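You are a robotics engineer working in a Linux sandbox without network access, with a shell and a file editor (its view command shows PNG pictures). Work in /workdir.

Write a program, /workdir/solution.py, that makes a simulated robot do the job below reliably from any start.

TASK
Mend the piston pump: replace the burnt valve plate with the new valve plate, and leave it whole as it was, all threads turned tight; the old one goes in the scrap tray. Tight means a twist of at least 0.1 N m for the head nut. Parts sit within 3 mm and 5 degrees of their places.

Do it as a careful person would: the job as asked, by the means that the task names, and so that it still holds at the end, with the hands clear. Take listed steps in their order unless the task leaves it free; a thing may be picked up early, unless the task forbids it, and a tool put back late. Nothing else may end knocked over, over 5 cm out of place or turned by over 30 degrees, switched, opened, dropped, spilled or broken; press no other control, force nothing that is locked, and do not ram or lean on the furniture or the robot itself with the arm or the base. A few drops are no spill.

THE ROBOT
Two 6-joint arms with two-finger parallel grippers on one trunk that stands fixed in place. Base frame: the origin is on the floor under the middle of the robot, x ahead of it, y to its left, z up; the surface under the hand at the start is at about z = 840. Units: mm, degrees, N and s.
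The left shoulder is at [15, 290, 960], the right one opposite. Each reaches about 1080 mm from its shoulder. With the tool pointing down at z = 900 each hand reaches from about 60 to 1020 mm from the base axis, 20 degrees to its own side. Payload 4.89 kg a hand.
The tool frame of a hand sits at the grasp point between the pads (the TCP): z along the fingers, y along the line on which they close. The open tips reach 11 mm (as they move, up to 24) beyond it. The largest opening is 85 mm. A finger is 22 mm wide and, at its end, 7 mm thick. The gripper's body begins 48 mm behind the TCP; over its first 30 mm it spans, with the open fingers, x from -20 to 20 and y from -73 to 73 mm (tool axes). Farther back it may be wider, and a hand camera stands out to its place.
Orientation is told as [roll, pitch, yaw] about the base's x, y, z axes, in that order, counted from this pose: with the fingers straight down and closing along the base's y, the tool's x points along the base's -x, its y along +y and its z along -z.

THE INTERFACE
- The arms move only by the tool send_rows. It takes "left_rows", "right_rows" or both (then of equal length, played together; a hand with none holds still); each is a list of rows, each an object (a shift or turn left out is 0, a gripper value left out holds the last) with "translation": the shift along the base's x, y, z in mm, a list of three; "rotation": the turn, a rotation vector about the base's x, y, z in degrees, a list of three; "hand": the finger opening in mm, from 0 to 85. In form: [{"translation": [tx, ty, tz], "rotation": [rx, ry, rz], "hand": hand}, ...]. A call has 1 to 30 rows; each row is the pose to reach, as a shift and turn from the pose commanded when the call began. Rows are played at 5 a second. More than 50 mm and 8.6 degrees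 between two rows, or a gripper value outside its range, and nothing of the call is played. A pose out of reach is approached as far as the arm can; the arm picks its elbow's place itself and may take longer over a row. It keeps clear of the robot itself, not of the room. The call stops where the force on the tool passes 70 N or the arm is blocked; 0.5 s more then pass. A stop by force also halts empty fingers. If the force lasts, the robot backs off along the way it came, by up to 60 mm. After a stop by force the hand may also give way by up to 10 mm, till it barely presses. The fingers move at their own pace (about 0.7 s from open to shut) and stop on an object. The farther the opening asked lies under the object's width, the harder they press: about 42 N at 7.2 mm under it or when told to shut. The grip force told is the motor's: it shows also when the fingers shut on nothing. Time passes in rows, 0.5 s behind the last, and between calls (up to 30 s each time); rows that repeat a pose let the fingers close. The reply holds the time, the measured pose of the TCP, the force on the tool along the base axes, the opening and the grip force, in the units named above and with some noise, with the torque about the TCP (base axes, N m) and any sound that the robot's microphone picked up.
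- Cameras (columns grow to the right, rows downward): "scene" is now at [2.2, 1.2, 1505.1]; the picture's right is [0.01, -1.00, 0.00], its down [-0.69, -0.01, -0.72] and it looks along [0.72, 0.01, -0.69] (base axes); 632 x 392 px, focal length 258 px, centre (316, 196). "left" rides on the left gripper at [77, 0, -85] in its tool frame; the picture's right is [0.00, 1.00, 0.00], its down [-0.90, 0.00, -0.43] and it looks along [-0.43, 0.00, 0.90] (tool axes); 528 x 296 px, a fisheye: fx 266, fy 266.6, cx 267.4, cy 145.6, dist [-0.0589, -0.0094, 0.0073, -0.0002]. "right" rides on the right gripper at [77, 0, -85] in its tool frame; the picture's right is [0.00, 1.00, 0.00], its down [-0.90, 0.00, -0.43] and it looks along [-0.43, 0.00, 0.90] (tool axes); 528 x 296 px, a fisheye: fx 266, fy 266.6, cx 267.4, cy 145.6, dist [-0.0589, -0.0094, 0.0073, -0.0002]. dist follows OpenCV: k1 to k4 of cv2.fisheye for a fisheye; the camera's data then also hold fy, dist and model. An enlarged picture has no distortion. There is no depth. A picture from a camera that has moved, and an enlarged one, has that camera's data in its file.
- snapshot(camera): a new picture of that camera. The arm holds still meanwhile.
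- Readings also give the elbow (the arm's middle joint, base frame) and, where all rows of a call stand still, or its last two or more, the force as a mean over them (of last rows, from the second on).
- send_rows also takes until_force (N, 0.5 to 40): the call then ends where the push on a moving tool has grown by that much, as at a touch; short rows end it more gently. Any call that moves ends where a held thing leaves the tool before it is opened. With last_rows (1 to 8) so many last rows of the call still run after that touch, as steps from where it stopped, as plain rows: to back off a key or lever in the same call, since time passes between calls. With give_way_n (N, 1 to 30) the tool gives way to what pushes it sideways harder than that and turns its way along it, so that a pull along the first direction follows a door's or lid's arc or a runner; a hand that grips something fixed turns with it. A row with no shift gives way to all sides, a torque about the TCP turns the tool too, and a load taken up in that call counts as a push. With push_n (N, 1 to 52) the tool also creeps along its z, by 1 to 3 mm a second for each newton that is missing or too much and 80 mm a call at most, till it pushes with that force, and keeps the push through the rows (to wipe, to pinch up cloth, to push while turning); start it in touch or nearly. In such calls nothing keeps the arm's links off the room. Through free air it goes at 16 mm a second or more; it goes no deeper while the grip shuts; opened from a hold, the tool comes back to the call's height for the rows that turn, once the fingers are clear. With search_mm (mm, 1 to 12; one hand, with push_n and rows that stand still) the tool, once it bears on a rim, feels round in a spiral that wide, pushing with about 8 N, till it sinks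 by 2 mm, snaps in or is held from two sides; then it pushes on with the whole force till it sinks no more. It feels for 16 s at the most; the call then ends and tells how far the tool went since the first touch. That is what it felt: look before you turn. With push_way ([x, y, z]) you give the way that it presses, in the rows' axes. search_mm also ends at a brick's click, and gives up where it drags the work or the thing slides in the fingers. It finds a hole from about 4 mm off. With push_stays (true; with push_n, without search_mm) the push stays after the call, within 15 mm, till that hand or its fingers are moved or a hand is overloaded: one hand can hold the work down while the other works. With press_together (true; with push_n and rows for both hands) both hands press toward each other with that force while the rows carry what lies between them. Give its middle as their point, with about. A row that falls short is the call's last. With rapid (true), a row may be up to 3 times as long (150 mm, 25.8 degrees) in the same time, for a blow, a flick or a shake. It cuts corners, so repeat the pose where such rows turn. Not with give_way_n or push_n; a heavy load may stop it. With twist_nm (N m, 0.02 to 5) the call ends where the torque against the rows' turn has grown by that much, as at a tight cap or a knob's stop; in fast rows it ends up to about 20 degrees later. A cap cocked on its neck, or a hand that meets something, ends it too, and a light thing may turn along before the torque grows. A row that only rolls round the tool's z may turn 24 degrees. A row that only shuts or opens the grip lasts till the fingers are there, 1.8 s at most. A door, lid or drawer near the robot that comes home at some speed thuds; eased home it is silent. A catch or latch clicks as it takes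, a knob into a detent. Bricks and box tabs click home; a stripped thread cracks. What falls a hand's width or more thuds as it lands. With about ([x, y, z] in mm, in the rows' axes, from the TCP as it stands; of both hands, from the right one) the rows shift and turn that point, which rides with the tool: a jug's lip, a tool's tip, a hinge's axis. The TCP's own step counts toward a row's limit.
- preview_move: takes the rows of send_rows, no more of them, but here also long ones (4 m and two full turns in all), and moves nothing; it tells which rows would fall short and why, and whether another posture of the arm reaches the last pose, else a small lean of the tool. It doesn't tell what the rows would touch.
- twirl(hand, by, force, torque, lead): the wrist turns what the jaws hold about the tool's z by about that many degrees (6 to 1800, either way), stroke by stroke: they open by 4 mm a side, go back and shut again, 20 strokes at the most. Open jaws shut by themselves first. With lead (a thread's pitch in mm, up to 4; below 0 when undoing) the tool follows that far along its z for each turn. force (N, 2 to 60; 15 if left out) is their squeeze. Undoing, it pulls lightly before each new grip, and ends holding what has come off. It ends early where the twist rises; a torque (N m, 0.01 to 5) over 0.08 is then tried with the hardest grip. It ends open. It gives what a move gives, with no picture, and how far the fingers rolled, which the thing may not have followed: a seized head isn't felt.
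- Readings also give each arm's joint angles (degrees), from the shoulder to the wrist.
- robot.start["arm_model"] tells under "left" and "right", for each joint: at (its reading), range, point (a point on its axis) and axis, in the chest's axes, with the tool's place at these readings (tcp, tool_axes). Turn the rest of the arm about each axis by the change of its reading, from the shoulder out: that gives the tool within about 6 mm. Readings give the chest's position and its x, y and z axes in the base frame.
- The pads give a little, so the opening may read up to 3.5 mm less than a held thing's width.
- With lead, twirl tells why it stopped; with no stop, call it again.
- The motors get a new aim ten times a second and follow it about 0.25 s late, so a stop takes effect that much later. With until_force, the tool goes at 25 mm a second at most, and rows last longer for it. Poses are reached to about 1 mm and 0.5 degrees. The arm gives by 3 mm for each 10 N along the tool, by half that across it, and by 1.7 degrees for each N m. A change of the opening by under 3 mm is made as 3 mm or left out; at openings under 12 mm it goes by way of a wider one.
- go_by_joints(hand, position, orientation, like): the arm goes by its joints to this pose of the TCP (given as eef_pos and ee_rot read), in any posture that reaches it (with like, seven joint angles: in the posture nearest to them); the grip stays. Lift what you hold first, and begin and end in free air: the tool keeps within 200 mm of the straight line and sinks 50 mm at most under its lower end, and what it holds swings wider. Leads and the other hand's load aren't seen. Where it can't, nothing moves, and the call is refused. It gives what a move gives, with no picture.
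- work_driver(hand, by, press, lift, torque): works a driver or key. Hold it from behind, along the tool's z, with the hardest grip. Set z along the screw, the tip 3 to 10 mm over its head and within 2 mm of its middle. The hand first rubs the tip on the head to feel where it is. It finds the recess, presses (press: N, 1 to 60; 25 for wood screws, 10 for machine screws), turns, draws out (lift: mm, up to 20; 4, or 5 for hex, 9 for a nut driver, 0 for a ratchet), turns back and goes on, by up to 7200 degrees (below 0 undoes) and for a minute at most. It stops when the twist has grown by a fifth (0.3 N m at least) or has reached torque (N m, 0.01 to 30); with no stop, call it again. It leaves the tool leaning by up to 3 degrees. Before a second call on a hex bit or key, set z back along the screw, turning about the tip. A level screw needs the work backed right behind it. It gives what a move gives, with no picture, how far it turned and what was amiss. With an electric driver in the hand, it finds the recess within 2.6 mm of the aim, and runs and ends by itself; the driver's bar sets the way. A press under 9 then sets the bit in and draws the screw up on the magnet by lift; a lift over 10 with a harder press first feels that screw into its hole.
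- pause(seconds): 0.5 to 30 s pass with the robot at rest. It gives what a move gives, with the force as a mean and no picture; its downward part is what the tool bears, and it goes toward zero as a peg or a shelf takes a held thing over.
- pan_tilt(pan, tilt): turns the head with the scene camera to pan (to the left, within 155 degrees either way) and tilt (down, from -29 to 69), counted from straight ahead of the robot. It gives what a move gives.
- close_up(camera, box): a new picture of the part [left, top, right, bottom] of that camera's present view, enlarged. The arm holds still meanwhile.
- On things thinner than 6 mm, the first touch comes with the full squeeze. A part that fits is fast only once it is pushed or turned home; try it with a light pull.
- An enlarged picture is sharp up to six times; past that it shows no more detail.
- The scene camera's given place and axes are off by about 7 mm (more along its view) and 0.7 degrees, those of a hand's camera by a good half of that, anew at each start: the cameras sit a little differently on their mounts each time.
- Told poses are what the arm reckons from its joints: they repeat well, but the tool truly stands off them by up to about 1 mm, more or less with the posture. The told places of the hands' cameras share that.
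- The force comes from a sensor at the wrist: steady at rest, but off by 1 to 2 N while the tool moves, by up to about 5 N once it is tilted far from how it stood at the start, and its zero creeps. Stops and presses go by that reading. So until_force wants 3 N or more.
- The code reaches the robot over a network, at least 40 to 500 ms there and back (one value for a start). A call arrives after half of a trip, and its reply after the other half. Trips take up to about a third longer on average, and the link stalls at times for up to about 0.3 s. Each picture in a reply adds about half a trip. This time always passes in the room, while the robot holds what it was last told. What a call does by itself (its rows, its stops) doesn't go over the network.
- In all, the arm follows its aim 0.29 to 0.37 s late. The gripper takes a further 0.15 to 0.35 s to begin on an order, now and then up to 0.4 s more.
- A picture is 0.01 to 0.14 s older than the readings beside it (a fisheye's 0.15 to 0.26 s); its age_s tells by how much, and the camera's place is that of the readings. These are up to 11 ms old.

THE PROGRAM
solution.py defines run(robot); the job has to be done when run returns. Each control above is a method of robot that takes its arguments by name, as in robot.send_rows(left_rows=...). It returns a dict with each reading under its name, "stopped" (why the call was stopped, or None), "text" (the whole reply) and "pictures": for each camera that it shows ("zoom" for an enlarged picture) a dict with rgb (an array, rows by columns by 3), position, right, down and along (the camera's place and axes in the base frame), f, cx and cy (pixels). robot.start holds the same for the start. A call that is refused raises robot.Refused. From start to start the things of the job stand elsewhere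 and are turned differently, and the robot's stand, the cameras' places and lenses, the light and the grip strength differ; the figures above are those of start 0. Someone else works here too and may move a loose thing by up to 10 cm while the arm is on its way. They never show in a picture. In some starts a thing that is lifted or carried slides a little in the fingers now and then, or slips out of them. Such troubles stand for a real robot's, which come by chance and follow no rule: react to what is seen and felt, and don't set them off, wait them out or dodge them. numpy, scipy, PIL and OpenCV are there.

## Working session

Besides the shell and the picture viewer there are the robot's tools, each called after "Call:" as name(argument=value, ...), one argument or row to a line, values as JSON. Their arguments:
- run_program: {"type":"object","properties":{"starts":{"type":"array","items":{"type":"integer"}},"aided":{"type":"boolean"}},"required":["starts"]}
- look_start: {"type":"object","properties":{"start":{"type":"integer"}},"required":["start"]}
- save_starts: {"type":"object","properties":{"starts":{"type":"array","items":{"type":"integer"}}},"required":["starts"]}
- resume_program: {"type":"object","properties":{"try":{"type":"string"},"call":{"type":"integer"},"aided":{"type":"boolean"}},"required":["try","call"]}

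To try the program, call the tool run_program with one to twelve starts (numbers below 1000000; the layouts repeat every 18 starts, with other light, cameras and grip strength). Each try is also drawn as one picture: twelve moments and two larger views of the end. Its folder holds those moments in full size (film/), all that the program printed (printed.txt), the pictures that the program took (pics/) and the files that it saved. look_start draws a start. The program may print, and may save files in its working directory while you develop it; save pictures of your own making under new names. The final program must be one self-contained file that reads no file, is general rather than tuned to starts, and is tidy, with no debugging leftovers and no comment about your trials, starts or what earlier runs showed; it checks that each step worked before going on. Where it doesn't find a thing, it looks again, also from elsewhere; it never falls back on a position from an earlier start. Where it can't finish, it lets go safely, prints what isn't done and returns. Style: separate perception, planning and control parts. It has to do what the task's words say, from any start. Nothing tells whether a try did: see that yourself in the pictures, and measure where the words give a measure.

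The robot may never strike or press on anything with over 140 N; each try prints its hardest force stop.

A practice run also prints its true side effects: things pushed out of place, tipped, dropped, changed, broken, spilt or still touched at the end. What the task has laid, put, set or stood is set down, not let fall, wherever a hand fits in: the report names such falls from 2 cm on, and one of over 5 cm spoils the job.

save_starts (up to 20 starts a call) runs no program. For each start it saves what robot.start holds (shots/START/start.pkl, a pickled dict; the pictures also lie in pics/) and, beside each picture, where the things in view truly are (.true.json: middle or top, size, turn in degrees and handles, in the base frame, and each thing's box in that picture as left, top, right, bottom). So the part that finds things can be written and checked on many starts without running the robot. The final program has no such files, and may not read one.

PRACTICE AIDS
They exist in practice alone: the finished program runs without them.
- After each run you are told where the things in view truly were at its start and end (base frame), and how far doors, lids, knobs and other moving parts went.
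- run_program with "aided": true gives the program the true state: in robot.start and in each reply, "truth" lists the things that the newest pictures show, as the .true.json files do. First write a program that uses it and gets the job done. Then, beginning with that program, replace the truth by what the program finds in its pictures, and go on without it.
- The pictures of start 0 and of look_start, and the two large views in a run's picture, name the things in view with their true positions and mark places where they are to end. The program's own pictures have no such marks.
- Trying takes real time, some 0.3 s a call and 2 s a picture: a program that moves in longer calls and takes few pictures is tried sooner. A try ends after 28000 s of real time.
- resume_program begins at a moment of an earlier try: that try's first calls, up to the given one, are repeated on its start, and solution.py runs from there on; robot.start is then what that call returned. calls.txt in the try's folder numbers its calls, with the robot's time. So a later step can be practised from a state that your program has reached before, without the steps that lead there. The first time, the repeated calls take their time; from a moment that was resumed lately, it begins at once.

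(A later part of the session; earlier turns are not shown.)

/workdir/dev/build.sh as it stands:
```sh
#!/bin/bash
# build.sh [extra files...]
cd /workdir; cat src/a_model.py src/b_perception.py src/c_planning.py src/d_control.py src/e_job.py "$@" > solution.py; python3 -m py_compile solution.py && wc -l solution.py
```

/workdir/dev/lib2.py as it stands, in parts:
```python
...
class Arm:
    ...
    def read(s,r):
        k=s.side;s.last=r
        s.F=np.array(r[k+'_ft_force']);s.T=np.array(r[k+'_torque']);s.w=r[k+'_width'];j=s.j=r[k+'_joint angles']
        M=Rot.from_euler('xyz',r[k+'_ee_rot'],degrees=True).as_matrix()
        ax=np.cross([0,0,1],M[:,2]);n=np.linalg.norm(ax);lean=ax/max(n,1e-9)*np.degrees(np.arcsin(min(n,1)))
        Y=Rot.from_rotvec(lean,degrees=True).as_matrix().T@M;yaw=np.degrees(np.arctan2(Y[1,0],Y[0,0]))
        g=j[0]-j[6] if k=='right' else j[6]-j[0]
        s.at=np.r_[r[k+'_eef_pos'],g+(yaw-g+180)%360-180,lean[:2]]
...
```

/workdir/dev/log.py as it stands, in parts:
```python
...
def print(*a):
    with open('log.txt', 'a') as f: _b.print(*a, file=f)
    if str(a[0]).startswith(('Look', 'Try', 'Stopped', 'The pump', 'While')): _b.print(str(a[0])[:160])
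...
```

```bash
cd /workdir && sed -n 1,370p src/e_job.py
```

```text
# ======================================================================================
# The job
# ======================================================================================

TRIES = 4
LAYING_TURNS = np.array([0, -45, 45, -90, 90, -135, 135])       # a leaning hand may turn so far to find room
TURN_HOLD = 37.0        # TCP over a seated nut's foot: any lower, the turning fingers meet the head's block
TURN_OPENING = 19.0
SHIFTS = (0, 1.5, -1.5, 3, -3, 4.5, -4.5)       # how far a held part may have slid across the fingers ...
SAG = 18.0                                      # ... and toward their tips
STROKE = 300.0          # a whole number of flats
FREE_TURNS = 5.85       # a nut runs freely for this many turns before it seats
TIGHT = 0.185           # twist to tighten to ...
TIGHT_ENOUGH = 0.13     # ... and the least that will do where the fingers cannot pass on that much


class Job:
    def __init__(self, robot):
        self.robot = robot
        self.arms = [Arm(robot, side) for side in ("left", "right")]
        self.arm = None         # works on the pump
        self.active = None      # is out over the bench
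        self.site = self.layout = self.tray = None
        self.held = None
        self.tilt = 0.0         # of the hand against the held part
        self.blocked = []       # places at which a part could not be laid down
        self.nuts = [Part("head nut", NUT) for _ in STUD_ANGLES]
        self.head, self.baffle = Part("head", HEAD), Part("oil baffle", BAFFLE)
        self.burnt, self.new = Part("burnt valve plate", PLATE), Part("new valve plate", PLATE)
        self.parts = [*self.nuts, self.head, self.baffle, self.burnt, self.new]

    # ---- getting about ---------------------------------------------------------------

    def rest(self, arm):
        """Draw an arm up and back to its own side."""
        xy = arm.reach.shoulder[:2] + [300, -60 * arm.reach.inward]
        if self.active is arm:
            self.back_out(arm)
            arm.travel(pose(xy, 1290, arm.reach.azimuth(xy)), self.site.travel_height() + 40)
            self.active = None
        else:
            arm.move(pose(xy, 1290, arm.aim[3]))

    def ready_arms(self):
        """The arms whose cameras are calibrated."""
        return [arm for arm in self.arms if arm.fix is not NO_FIX]

    def use(self, arm):
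        if self.active not in (None, arm):
            self.rest(self.active)
        self.active = arm
        return arm

    def back_out(self, arm, hold=TIP):
        """Rise to travel height, drawing in as far as the arm's reach makes needful."""
        if arm.aim[2] < self.site.travel_height(hold) - 1:
            arm.move(arm.reach.drawn_in(at_height(arm.aim, self.site.travel_height(hold))))

    def go(self, target, opening=None):
        """Take the active hand, with what it holds, over everything to a pose."""
        hold = self.held.kind.hold if self.held else TIP
        self.active.travel(target, self.site.travel_height(hold), opening)

    def view_pose(self, xy, z, yaw, beyond=25.0):
        """A pose from which the active hand's camera looks down on a place."""
        reach = self.active.reach
        poses = [pose(xy + ahead * heading(yaw), z, reach.yaw_like(xy, yaw)) for ahead in np.arange(beyond, -90, -15)]
        return next(filter(reach.reaches, poses), None)

    # ---- finding things --------------------------------------------------------------

    def survey(self):
        """Find pump and tray with the head camera, and choose the arm that works on the pump."""
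        for arm in self.arms:
            self.rest(arm)
        for pan in (0, 20, -20, 45, -45, 75, -75):
            self.robot.pan_tilt(pan=pan, tilt=50)
            view = View(self.robot.snapshot(camera="scene")["pictures"]["scene"])
            seen = find_pump(view)
            tray = None if seen is None else find_tray(view, seen, 350)
            if tray is not None:
                break
        else:
            raise Trouble("pump and scrap tray not found")
        # The leaflet stands right of the pump, so the left arm is better where both reach.
        self.arm = min(self.arms, key=lambda arm: distance(arm.reach.shoulder, seen) + 20 * arm.reach.inward)
        self.site = Site(seen, 0.0, BENCH)
        self.measure_pump()
        self.tray = tray[0] + self.site.xy - seen, tray[1]
        self.layout = Layout(view, seen, self.site, self.tray)
        for part, home in zip(self.parts, self.site.studs() + [self.site.xy] * 4):
            part.home = home
            self.note_mounted(part)

    def seat(self, part):
        return pose(part.home, self.site.bench + part.kind.seat, self.site.angle)

    def note_mounted(self, part):
        part.kind = NUT if part.kind in NUTS else part.kind
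        part.place, part.on_pump, part.askew = self.seat(part), True, False

    def note_loose(self, part, kind, place):
        level = self.layout.level(place[:2])
        part.askew = bool(kind.tipped) or np.hypot(*place[4:]) > 3.5 or abs(place[2] - level) > 5
        part.kind, part.place, part.on_pump = kind, place if part.askew else pose(place, level, place[3]), False

    def find_new_plate(self):
        self.new.on_pump = False
        if not self.search(self.new, self.site.xy, 400, beyond=70):
            raise Trouble("the new valve plate not found")

    def head_view(self, yaw, within, aside=0.0):
        """A picture of the head on the pump and the head's pose in it, or None."""
        site, arm = self.site, self.active
        foot = site.bench + HEAD_SEAT
        where = self.view_pose(site.xy + aside * heading(yaw + 90), foot + 108 + within / 2, yaw)
        if where is None:
            return None
        self.go(where, OPEN)
        view = arm.close_up(site.xy, foot + 34, HEAD.radius + within)
        place = view and measure_disc(view, HEAD, pose(site.xy, foot, 0), within, slack=2.5)
        return None if place is None else (view.picture, place)

    def measure_pump(self):
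        """Calibrate the camera on the head, which gives the pump's place; then feel its height."""
        site, arm = self.site, self.use(self.arm)
        azimuth = arm.reach.azimuth(site.xy)
        first = next(filter(None, (self.head_view(azimuth + turn, 55) for turn in (0, -60, 60, -120))), None)
        if first is None:
            raise Trouble("the pump's head not found")
        site.xy = first[1][:2]
        views = []
        for turns in ((-135, -45, -45, 45, 135, 135), (90, 90, 0, -90), (-160, -20, 20, 160)):
            views += filter(None, (self.head_view(azimuth + turn, 18, 40 * (-1) ** index)
                                   for index, turn in enumerate(turns)))
            if len(views) >= 5:
                arm.fix, place, error = calibrate(*zip(*views), site.bench + HEAD_SEAT)
                if error < 1.2:
                    break
        else:
            raise Trouble("the pump's head could not be measured")
        site.xy, site.angle = place[:2], wrap(place[3])
        site.bench = self.feel_head() - NUT_SEAT
        arm.fix, place, _ = calibrate(*zip(*views), site.bench + HEAD_SEAT)
        site.xy, site.angle = place[:2], wrap(place[3])

    def feel_head(self):
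        """Height of the head's top face, felt with the shut fingers between two nuts."""
        site, arm = self.site, self.arm
        yaw = arm.reach.yaw_like(site.xy, site.angle, 180)
        face = pose(site.xy - 36 * heading(yaw), site.bench + NUT_SEAT + TIP, yaw)
        self.go(at_height(face, site.travel_height()), 4)
        arm.move(shifted(face, z=30))
        if not (arm.feel(shifted(face, z=7), force=4) or arm.feel(shifted(face, z=-14), force=4, step=2)):
            raise Trouble("the head is not where it was seen")
        return arm.at[2] - TIP

    def ready_helper(self):
        """Calibrate the other arm's camera on the head. Where that fails, the arm is not used."""
        arm, site = self.use(next(arm for arm in self.arms if arm is not self.arm)), self.site
        for turn in (0, -30, 30):
            found = self.head_view(arm.reach.azimuth(site.xy) + turn, 18)
            if found:
                fix, _, error = calibrate([found[0]], [found[1]], site.bench + HEAD_SEAT, self.seat(self.head))
                if error < 0.6:
                    arm.fix = fix
                    return

    def measure(self, kind, guess, within, askew=False):
        """Posture and pose of a part near a guess, from a close look; None if it is not there."""
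        view = self.active.close_up(guess[:2], guess[2] + kind.height / 2, kind.radius + within + 8)
        return view and measure_part(view, kind, guess, within, askew)

    def may_lie(self, part, place):
        """Whether a loose part can have that pose: it must rest on something, and not be where another one is."""
        kind, site = part.kind, self.site
        on_pump = distance(place, site.xy) < PUMP_RADIUS + kind.radius / 2
        others = [other.kind.rim(other.place) for other in self.parts if other is not part]
        return (-6 < place[2] - site.bench < (PUMP_TOP if on_pump else HEAD.height) + 6
                and np.linalg.norm(others - kind.rim(place), axis=1).min() > max(12, kind.radius / 2))

    def guesses(self, part, view, near, within):
        """Poses at which a picture may show a part, the likeliest first."""
        bench, possible = self.site.bench, partial(self.may_lie, part)
        if part.kind not in NUTS:
            return find_fallen(view, part.kind, near, bench, within, possible)[:5]
        on_head = find_nuts(view, self.site.xy, bench + NUT_SEAT, HEAD.radius)
        spots = [pose(xy, bench + NUT_SEAT, 0) for xy in on_head]
        spots += [pose(xy, self.layout.level(xy), 0) for xy in find_nuts(view, near, bench, within)]
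        return list(filter(possible, spots))[:6]

    def stays_put(self, kind, place):
        """Whether a nut is seen at the same place from farther aside. One printed on the leaflet is not."""
        arm = self.active
        start, across = arm.aim, heading(bearing(place[:2] - arm.aim[:2] + CAMERA_BACK * heading(arm.aim[3])) + 90)
        for where in filter(arm.reach.reaches, (shifted(start, side * across) for side in (50, -50))):
            arm.move(where)
            found = self.measure(kind, place, 14)
            if found and distance(found[1], place) < 6:
                return True
        return False

    def search(self, part, near, within, beyond=-10, turns=(0, 60, -60, 120, -120, 165)):
        """Look for a loose part from above, from one side after the other. True if it is found."""
        arm, site = self.use(self.arm), self.site
        for yaw in arm.reach.azimuth(near) + np.array(turns):
            where = arm.reach.drawn_in(pose(near + beyond * heading(yaw), site.travel_height() + 10, yaw), 300)
            if not arm.reach.reaches(where):
                continue
            self.go(where, OPEN)
            for guess in self.guesses(part, arm.snapshot(), near, within):
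                kind, place = self.measure(part.kind, guess, 14, askew=True) or (None, None)
                if kind is None or not self.may_lie(part, place):
                    continue
                if kind not in NUTS or self.stays_put(kind, place):
                    self.note_loose(part, kind, place)
                    return True
                arm.move(where)
        return False

    def search_widely(self, part, near):
        """Look for a loose part near a place, then all round the pump and on the bench before it."""
        site = self.site
        stands = [site.xy + 150 * heading(site.angle + side) for side in (180, 90, -90, 0)]
        stands.append(site.xy - 330 * heading(self.arm.reach.azimuth(site.xy)))
        return self.search(part, near, 400) or any(self.search(part, xy, 300, turns=(0, 120, -120)) for xy in stands)

    def shows_seated(self, part):
        """Whether a close look shows a part in its place on the pump. A nut may be at either end of its thread."""
        seat = self.seat(part)
        if part.kind in NUTS:
            view = self.active.close_up(part.home, seat[2] + NUT.height / 2, 24)
            return bool(view and find_nuts(view, part.home, seat[2] + 3.5, 5))
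        found = self.measure(part.kind, seat, 6)
        return bool(found) and distance(found[1], seat) < 4

    def is_seated(self, part):
        """Look from several sides whether a part sits in its place on the pump."""
        for yaw in self.active.reach.azimuth(part.home) + np.array([0, 70, -70]):
            where = self.view_pose(part.home, self.site.travel_height(), yaw, beyond=10)
            if where is not None:
                self.go(where, OPEN)
                if self.shows_seated(part):
                    return True
        return False

    def find_again(self, part):
        """Look where a lost part has come to lie: in its seat, on the pump or on the bench."""
        site, below = self.site, self.active.at[:2]
        self.held = None
        site.top = PUMP_TOP + part.kind.height
        self.back_out(self.active)
        if distance(below, part.home) < 100 and self.is_seated(part):
            self.note_mounted(part)
        elif not self.search_widely(part, below) and not part.on_pump:
            raise Trouble(f"the {part.name} not found")
        site.top = max(PUMP_TOP, part.place[2] - site.bench + part.kind.height + 10 * part.askew)

    def look_at_tray(self, arm=None):
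        """Note where the tray is now. It is viewed off to one side, where a held plate does not hide it."""
        arm, site = self.use(arm or self.arm), self.site
        for side in site.angle + np.array([0, 0, 90, 180, 45, 135]):
            xy = self.tray[0] + 230 * heading(side)
            where = pose(xy, site.travel_height(PLATE.hold), arm.reach.yaw_like(xy, side + 90, 180))
            if arm.reach.reaches(where) and site.leaflet_clearance(hand_balls(where)) > 20:
                self.go(where)
                found = find_tray(arm.snapshot(), self.tray[0], 130)
                if found is not None:
                    self.tray = self.layout.tray = found[:2]
                    if found[2]:
                        return
        raise Trouble("the scrap tray not found")

    # ---- taking and laying down ------------------------------------------------------

    def clasp(self, part, rough=False):
        """Shut the fingers on a part. True if its width is right; if not, they open again."""
        arm = self.active
        arm.fingers(0)
        if arm.holds(part.kind) or rough and arm.width > part.kind.width:
            self.held, self.tilt, self.site.top = part, 0.0, PUMP_TOP
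        else:
            arm.fingers(part.kind.opening)
        return self.held is part

    def release(self, opening):
        """Open the fingers and draw them up off the part."""
        arm, kind = self.active, self.held.kind
        self.held = None
        arm.glide([(arm.aim, opening)] + line(arm.aim, shifted(arm.aim, z=kind.height + TIP - kind.hold + 12), 15))

    def best_approach(self, part, rough):
        """The arm and the way with which to take a loose part. Only a square grip may be lacking."""
        things = [(other.xy, other.kind.radius, other.place[2] + other.kind.height)
                  for other in self.parts if other is not part and not other.on_pump]
        things += self.site.posts()
        options = []
        for arm in self.ready_arms() if rough or part.kind.tipped else [self.arm]:
            way = plan_approach(arm.reach, self.layout, part, things, rough)
            if way:
                options.append((way.merit + 4 * (arm is self.arm), arm, way))
        if rough and not options:
            raise Trouble(f"the {part.name} is out of reach")
        return max(options, key=lambda option: option[0], default=(0, None, None))[1:]

    def pick(self, part, rough=False):
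        """Take a loose part, after a close look at it, and lift it clear."""
        just_found = None
        for _ in range(2 * TRIES):
            from_above, just_found = just_found, None
            arm, way = self.best_approach(part, rough)
            if not rough and (way is None or part.askew):
                self.bring_near(part)
                continue
            self.use(arm)
            self.go(way.top, OPEN)
            if way.clear and way.pump > LUG_RADIUS - PUMP_RADIUS:
                arm.move(way.hover)
            else:
                arm.venture(way.hover)
            kind, before = part.kind, part.place
            found = self.measure(kind, before, 14, part.askew) or from_above
            if not found:
                arm.move(way.top)
                if not (self.search(part, part.xy, 200) or self.search_widely(part, part.xy)):
                    raise Trouble(f"the {part.name} not found")
                just_found = part.kind, part.place
                continue
            part.kind, part.place = found
            part.askew |= bool(part.kind.tipped) and part.kind is not kind
            if rough:       # seen aslant, a nut's postures look alike; the lowest grip fits them all
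                part.kind = kind = min(kind, part.kind, key=lambda posture: posture.hold)
            turn = wrap(part.place[3] - before[3], kind.rough_step if rough else kind.grip_step)
            as_planned = part.kind is kind and distance(part.place, before) < 12 and (abs(turn) < 10 or kind is NUT)
            if as_planned and self.grasp(part, way, way.grip[3] + turn, rough):
                return
            arm.move(way.top)
        raise Trouble(f"the {part.name} could not be picked up")

    def grasp(self, part, way, yaw, rough):
        """From the view of a loose part, grip and lift it. If that fails, come back and return False."""
        grip = shifted(grip_pose(part.kind, part.place, yaw, way.tilt), way.aside * heading(yaw))
        if self.reach_down(part.kind, grip, rough) and self.clasp(part, rough):
            self.tilt, part.misses = way.tilt, ()
            self.lift(part, way, grip)
            return True
        part.misses += (yaw,)
        self.active.move(way.hover)
        return False

    def reach_down(self, kind, grip, rough=False):
        """Lower the open fingers round a part. True if nothing was in their way."""
        arm, above = self.active, shifted(grip, z=kind.height + TIP - kind.hold + 10)
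        touched = arm.feel(above, grip, force=6, opening=kind.opening + 20 * (rough and kind not in NUTS))
        return not touched or arm.at[2] < grip[2] + (6 if rough else 3.5)

    def lift(self, part, way, grip):
        """Take the part just gripped to travel height, setting it upright if it lay askew."""
        arm = self.active
        road = self.layout.low_road(arm.reach, part.kind, part.place, way)
        arm.move(shifted(grip, z=25), step=10)
        lean = way.tilt * heading(grip[3] - 90)
        arm.move(*(pose(where, where[2], grip[3], lean if where is road[-1] else grip[4:]) for where in road))

    def lay(self, part, hand, place):
        """Set the held part down at that pose. True if it met a surface at about that level."""
        arm, down = self.active, shifted(hand, place[:2], place[2])
        way = way_to(arm.reach, self.site, part.kind, place, down)
        if way is None:
            return False
```

```bash
cd /workdir && sed -n 371,720p src/e_job.py
```

```text
        road = self.layout.low_road(arm.reach, part.kind, place, way)[::-1]
        self.go(road[0])
        try:
            arm.move(*road[1:], shifted(down, z=36))
            borne = arm.set_down(down, 12, force=4) and arm.at[2] < down[2] + SAG
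        except Blocked:
            self.back_out(arm, part.kind.hold)
            return False
        if borne:
            part.place, part.askew = place, False
            self.release(min(arm.width + (22 if self.tilt else 14), OPEN))
        arm.move(way.hover, way.top)
        return borne

    def ways_to_lay(self, arm, part, yaw=0.0, tilt=0.0):
        """The ways (see Layout.spot) for a part that an arm has taken at that yaw and tilt.

        A tipped nut settles by itself, so the hand may lean less; either arm takes it up again, aslant.
        Anything else is taken up squarely by the working arm.
        """
        def hold(by, roll, lean=0.0):
            return by.reach, grip_pose(part.kind, np.zeros(6), by.reach.yaw_like(xy, roll), lean)

        xy = self.site.xy
        if part.kind.tipped:
            return [(hold(arm, yaw + side - part.place[3], tilt / 2), hold(taker, side, TIPPED_TILT))
                    for taker in self.ready_arms() for side in taker.reach.azimuth(xy) + LAYING_TURNS]
        sides = yaw + LAYING_TURNS if tilt else [arm.reach.azimuth(xy)]
        return [(hold(arm, side, tilt), hold(self.arm, self.arm.reach.azimuth(xy))) for side in sides]

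    def free_spot(self, part, ways, briefly=False):
        """A free place for a part and the hold for it. One that stays there keeps off the places and ways of others."""
        taken, lanes = [(*self.tray[0], TRAY_SIDE / 2), *((*xy, 40) for xy in self.blocked)], []
        for other in (other for other in self.parts if other is not part):
            if not other.on_pump:
                taken.append((*other.xy, other.kind.radius + 15 if briefly else other.kind.room))
            if other.booked is not None and not briefly:
                taken += list(other.booked)
                lanes += [other.booked[0, :2]] if other.kind.radius > part.kind.radius else []
        spot = self.layout.spot(part.kind, ways, taken, lanes)
        if spot is None:
            raise Trouble(f"no room for the {part.name}")
        return spot

    def book_places(self, spare):
        """Keep a place free for each part; what is put back first lies nearest. True if all have one."""
        self.layout.spare = spare
        for part in self.parts:
            part.booked = None
        fetcher, way = self.best_approach(self.new, rough=True)
        grips = [(fetcher, self.new, way.grip[3], way.tilt)]
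        grips += [(self.arm, part) for part in (self.head, self.baffle, *self.nuts[::-1])]
        try:
            for arm, part, *grip in grips:
                spot, hand = self.free_spot(part, self.ways_to_lay(arm, part, *grip))
                part.booked = footprint(part.kind, hand) + [*spot, 0]
        except Trouble:
            return False
        return True

    def look_for_room(self, turn):
        """View the bench between robot and pump from above."""
        arm, site = self.use(self.arm), self.site
        yaw = arm.reach.azimuth(site.xy) + turn
        where = pose(site.xy - 360 * heading(yaw), site.travel_height() + 100, yaw)
        if arm.reach.reaches(where):
            self.go(where, OPEN)
            self.layout.add_view(arm.snapshot())

    def make_room(self):
        """See that there is room for all parts before anything is undone."""
        self.look_at_tray()
        turns = [0, 35, -35]
        while not any(map(self.book_places, SPARE_ROOM)):
            if not turns:
                raise Trouble("no room for the parts")
            self.look_for_room(turns.pop(0))

    def park(self, part, briefly=False):
        """Lay the held part on a free piece of the bench."""
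        arm, yaw = self.active, self.active.aim[3]
        for _ in range(TRIES):
            spot, hand = self.free_spot(part, self.ways_to_lay(arm, part, yaw, self.tilt), briefly)
            if self.lay(part, hand, pose(spot, self.layout.level(spot), part.place[3] + hand[3] - yaw)):
                return
            self.blocked.append(spot)
        raise Trouble(f"the {part.name} could not be laid down")

    def bring_near(self, part):
        """Fetch a part with any grip to where the working arm takes it squarely from above."""
        self.pick(part, rough=True)
        self.park(part, briefly=True)

    def pick_upright(self, part):
        """Take a loose part squarely. A nut that has tipped over is first stood up by a turn of the hand."""
        for _ in range(TRIES):
            self.pick(part)
            if not part.kind.tipped:
                return
            part.kind, self.tilt = NUT, RIGHTING_TILT
            self.park(part, briefly=True)
        raise Trouble(f"the {part.name} does not stand up")

    def lay_in_tray(self, part):
        arm = self.active
        for _ in range(TRIES):
            (_, hand), _ = self.ways_to_lay(arm, part, arm.aim[3], self.tilt)[0]
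            if self.lay(part, hand, pose(self.tray[0], self.site.bench + TRAY_FLOOR, 0)):
                return
            self.look_at_tray(arm)
        raise Trouble(f"the {part.name} does not go into the tray")

    # ---- on and off the pump ---------------------------------------------------------

    def seat_pose(self, part):
        site, kind = self.site, part.kind
        yaw = self.arm.reach.yaw_like(site.xy, site.angle + kind.grip_yaw, kind.grip_step)
        return pose(site.xy, site.bench + kind.seat + kind.hold, yaw)

    def lift_off(self, part):
        """Take head, baffle or plate off the pump."""
        arm, grip = self.use(self.arm), self.seat_pose(part)
        self.go(at_height(grip, self.site.travel_height()), part.kind.opening)
        if not (self.reach_down(part.kind, grip) and self.clasp(part)):
            raise Lost("it is not between the fingers")
        if arm.feel(at_height(arm.aim, self.site.bench + STUD_TOP + part.kind.hold + 3), force=25):
            raise Trouble(f"the {part.name} does not come off")
        part.on_pump = False

    def fit(self, part):
        """Put the held head, baffle or plate in its place on the pump, feeling for it to either side."""
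        arm, site, kind = self.arm, self.site, part.kind
        seat = self.seat_pose(part)
        half_turns = round((arm.aim[3] + site.angle - part.place[3] - seat[3]) / 180)
        seat[3] = arm.reach.yaw_like(site.xy, seat[3] + 180 * half_turns)
        entry = at_height(seat, site.bench + (PIN_TOP if kind is BAFFLE else STUD_TOP) + kind.hold)
        self.go(shifted(entry, z=18))
        for shift in SHIFTS:
            aside = shift * heading(seat[3])
            if shift:
                arm.move(at_height(arm.aim, max(entry[2], arm.aim[2]) + 5), step=5)
            above = at_height(shifted(entry, aside), arm.aim[2])
            touched = (arm.feel(above, shifted(entry, aside, -6), force=7, step=3)
                       or arm.set_down(shifted(seat, aside), 8, force=8))
            if touched and arm.at[2] < min(seat[2] + SAG, entry[2] - 4):
                self.note_mounted(part)
                self.release(kind.opening)
                return
        raise Trouble(f"the {part.name} does not go on")

    # ---- threads ---------------------------------------------------------------------

    def turn_pose(self, nut, turn):
        """The hand on a nut on its stud, rolled by `turn` from the middle of its range."""
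        return pose(nut.xy, self.site.bench + NUT_SEAT + TURN_HOLD, self.arm.reach.azimuth(nut.xy) + turn)

    def check_nut(self):
        if not self.arm.holds(NUT):
            raise Trouble("the fingers have lost the nut")

    def undo(self, nut):
        """Unscrew a nut and lift it off its stud. A light pull after each stroke tells when it is free."""
        arm = self.use(self.arm)
        start = self.turn_pose(nut, 155 - STROKE)
        end = shifted(start, z=PITCH * STROKE / 360, yaw=STROKE)
        pulled = shifted(end, z=3.5)
        first = shifted(start, yaw=wrap(nut.place[3] - start[3] - 15, 60) + 15)
        self.go(shifted(first, z=24), TURN_OPENING)
        unloaded = arm.push
        if arm.feel(first, force=6) or not self.clasp(nut):
            raise Lost("it is not between the fingers")
        rows = roll(arm.aim, end)
        for _ in range(14):
            arm.play(rows + [(pulled, None)])
            self.check_nut()
            nut.place[3] = end[3]
            if arm.push > unloaded - 3 and not arm.feel(shifted(pulled, z=7), force=5, step=3):
                nut.on_pump = False
                return
            rows = [(end, None), (end, TURN_OPENING), *roll(end, start), (start, 0), *roll(start, end)]
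        raise Trouble("a head nut does not come off")

    def start_thread(self, nut):
        """Press the held nut lightly on its stud and turn it until a pull no longer lifts it."""
        arm, site = self.arm, self.site
        entry = pose(nut.home, site.bench + STUD_TOP + NUT.hold, arm.reach.azimuth(nut.home) + STROKE / 2)
        self.go(shifted(entry, z=14))
        unloaded = arm.push
        for shift in SHIFTS[:5]:
            aside = shift * heading(entry[3])
            above = at_height(shifted(entry, aside), arm.aim[2])
            if not arm.feel(above, shifted(entry, aside, -8), force=4, step=3):
                raise Trouble("the nut misses its stud")
            pressed = shifted(arm.aim, z=-1.2)
            end = shifted(pressed, z=-PITCH * STROKE / 360, yaw=-STROKE)
            arm.play([(pressed, None), *roll(pressed, end), (shifted(end, z=4.5), None)])
            if arm.push < unloaded - 3:
                self.note_mounted(nut)
                nut.place[3] = end[3]
                arm.play([(shifted(end, z=1), None)])
                return
            arm.move(shifted(arm.aim, z=5), shifted(arm.aim, z=5, yaw=STROKE))
        raise Trouble("the nut does not take on its thread")

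    def run_down(self, nut):
        """Turn a started nut down, stroke by stroke, until it is tight."""
        arm, turned_by = self.arm, STROKE
        top = shifted(self.turn_pose(nut, STROKE / 2), z=0.5)
        end = shifted(top, z=-PITCH * STROKE / 360, yaw=-STROKE)
        for _ in range(14):
            start = shifted(top, yaw=wrap(arm.aim[3] - top[3] + 20, 60) - 20)
            arm.play([(arm.aim, TURN_OPENING), *roll(arm.aim, start), (start, None)])
            slack = arm.twist
            arm.fingers(0)
            self.check_nut()
            pace = 23.5 if turned_by + STROKE < 360 * FREE_TURNS else 6
            met = arm.play(roll(start, end, pace), twist_nm=0.06)
            turned_by += start[3] - arm.aim[3]
            nut.place[3] = arm.aim[3]
            twist = self.tighten(slack, end[3] - 12) if met else 0.0
            if twist > TIGHT_ENOUGH and turned_by > 360 * (FREE_TURNS - 1):
                print(f"A head nut is tight at {twist:.2f} N m.")
                return
        raise Trouble("a head nut does not get tight")

    def tighten(self, slack, limit):
        """Turn on in small steps until the twist is reached or the fingers yield.

        Returns the twist that the nut has borne at least twice.
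        """
        arm, twists = self.arm, [0.0, 0.0]
        while len(twists) < 16 and arm.aim[3] > limit and arm.width < NUT.width + 1:
            arm.play([(shifted(arm.aim, yaw=-2.5), None)] * 3)
            twists.append(arm.twist - slack)
            if min(twists[-2:]) > TIGHT_ENOUGH and twists[-1] > TIGHT:
                break
            if len(twists) > 6 and twists[-1] < 0.05:
                return 0.0
        return sorted(twists)[-2]

    def screw_on(self, nut):
        self.start_thread(nut)
        self.run_down(nut)
        self.release(TURN_OPENING)

    # ---- the whole -------------------------------------------------------------------

    def take(self, part):
        if not part.on_pump:
            self.pick_upright(part)
        elif part.kind is NUT:
            self.undo(part)
        else:
            self.lift_off(part)

    def let_go(self):
        """Leave a held part on the pump if it sits there, or else lay it on the bench."""
        part = self.held
        if part and part.on_pump:
            self.release(TURN_OPENING if part.kind is NUT else part.kind.opening)
        elif part:
            self.park(part, briefly=True)

    def carry(self, part, take, put):
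        """Take a part and put it somewhere, starting over after a slip or a failed step, but not after a knock."""
        failures = 0
        for _ in range(2 * TRIES):
            try:
                take(part)
                put(part)
                return
            except Lost as lost:
                print(f"Looking for the {part.name}: {lost}.")
                self.find_again(part)
            except Trouble as trouble:
                failures += 1
                if isinstance(trouble, Blocked) or failures == TRIES:
                    raise
                print(f"Trying again: {trouble}.")
                self.let_go()
                self.back_out(self.active)
        raise Trouble(f"the {part.name} keeps getting lost")

    def scrap(self):
        """Put the burnt plate in the tray, unless and until it is seen to lie there."""
        plate = self.burnt
        for _ in range(TRIES):
            self.look_at_tray()
            if not (plate.on_pump or self.search(plate, plate.xy, 115)):
                raise Trouble(f"the {plate.name} not found")
            if in_square(plate.xy, *self.tray, TRAY_SIDE - 2 * PLATE.radius + 16):
                return
            self.carry(plate, self.take, self.lay_in_tray)
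        raise Trouble(f"the {plate.name} does not lie in the tray")

    def inspect(self):
        """See that the burnt plate still lies in the tray and that the head sits in its place."""
        site = self.site
        self.scrap()
        views = (self.head_view(self.arm.reach.azimuth(site.xy) + turn, 18) for turn in (0, -60, 60))
        found = next(filter(None, views), None)
        if found is None or distance(found[1], site.xy) > 3 or abs(wrap(found[1][3] - site.angle)) > 5:
            raise Trouble("the head is not in its place")

    def withdraw(self):
        """Let go of what is held and take the hand away from the bench."""
        for step in (self.let_go, lambda: self.held and self.lay_in_tray(self.held),
                     lambda: self.active and self.rest(self.active)):
            try:
                step()
            except (Trouble, self.robot.Refused) as trouble:
                print(f"While withdrawing: {trouble}.")

    def steps(self):
        """The job as a list of (what, how)."""
        def moves(verb, parts, put, take=self.take):
            return [(f"{verb} the {part.name}", partial(self.carry, part, take, put)) for part in parts]

        return [("find the pump", self.survey),
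                ("find the new valve plate", self.find_new_plate),
                ("set up the second arm", self.ready_helper),
                ("find room for the parts", self.make_room),
                *moves("take off", [*self.nuts, self.head, self.baffle], self.park),
                ("scrap the burnt valve plate", self.scrap),
                *moves("fetch", [self.new], partial(self.park, briefly=True), partial(self.pick, rough=True)),
                *moves("fit", [self.new, self.baffle, self.head], self.fit),
                *moves("screw on", self.nuts[::-1], self.screw_on),
                ("inspect the work", self.inspect)]


def run(robot):
    job = Job(robot)
    steps = job.steps()
    try:
        while steps:
            steps[0][1]()
            steps.pop(0)
        print("The pump is mended.")
    except (Trouble, robot.Refused) as trouble:
        print(f"Stopped: {trouble}. Not done: {'; '.join(what for what, _ in steps)}.")
    job.withdraw()
```

```bash
cd /workdir && dev/build.sh && cp solution.py dev/solution_v4.py && cp -r src dev/src_v4 && python3 - <<'E'
import ast,re,collections
s=open('solution.py').read()
t=ast.parse(s)
names=set()
for n in ast.walk(t):
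    if isinstance(n,(ast.FunctionDef,ast.ClassDef)): names.add(n.name)
    elif isinstance(n,ast.Name) and isinstance(n.ctx,ast.Store): names.add(n.id)
    elif isinstance(n,ast.Attribute) and isinstance(n.ctx,ast.Store): names.add(n.attr)
    elif isinstance(n,ast.arg): names.add(n.arg)
    elif isinstance(n,ast.alias): names.add(n.asname or n.name)
c=collections.Counter(re.findall(r'\w+',s))
print([n for n in names if c[n]<2])
E
grep -n "open(\|truth\|pickle\|imwrite" solution.py
```

```text
1701 solution.py
['run']
```

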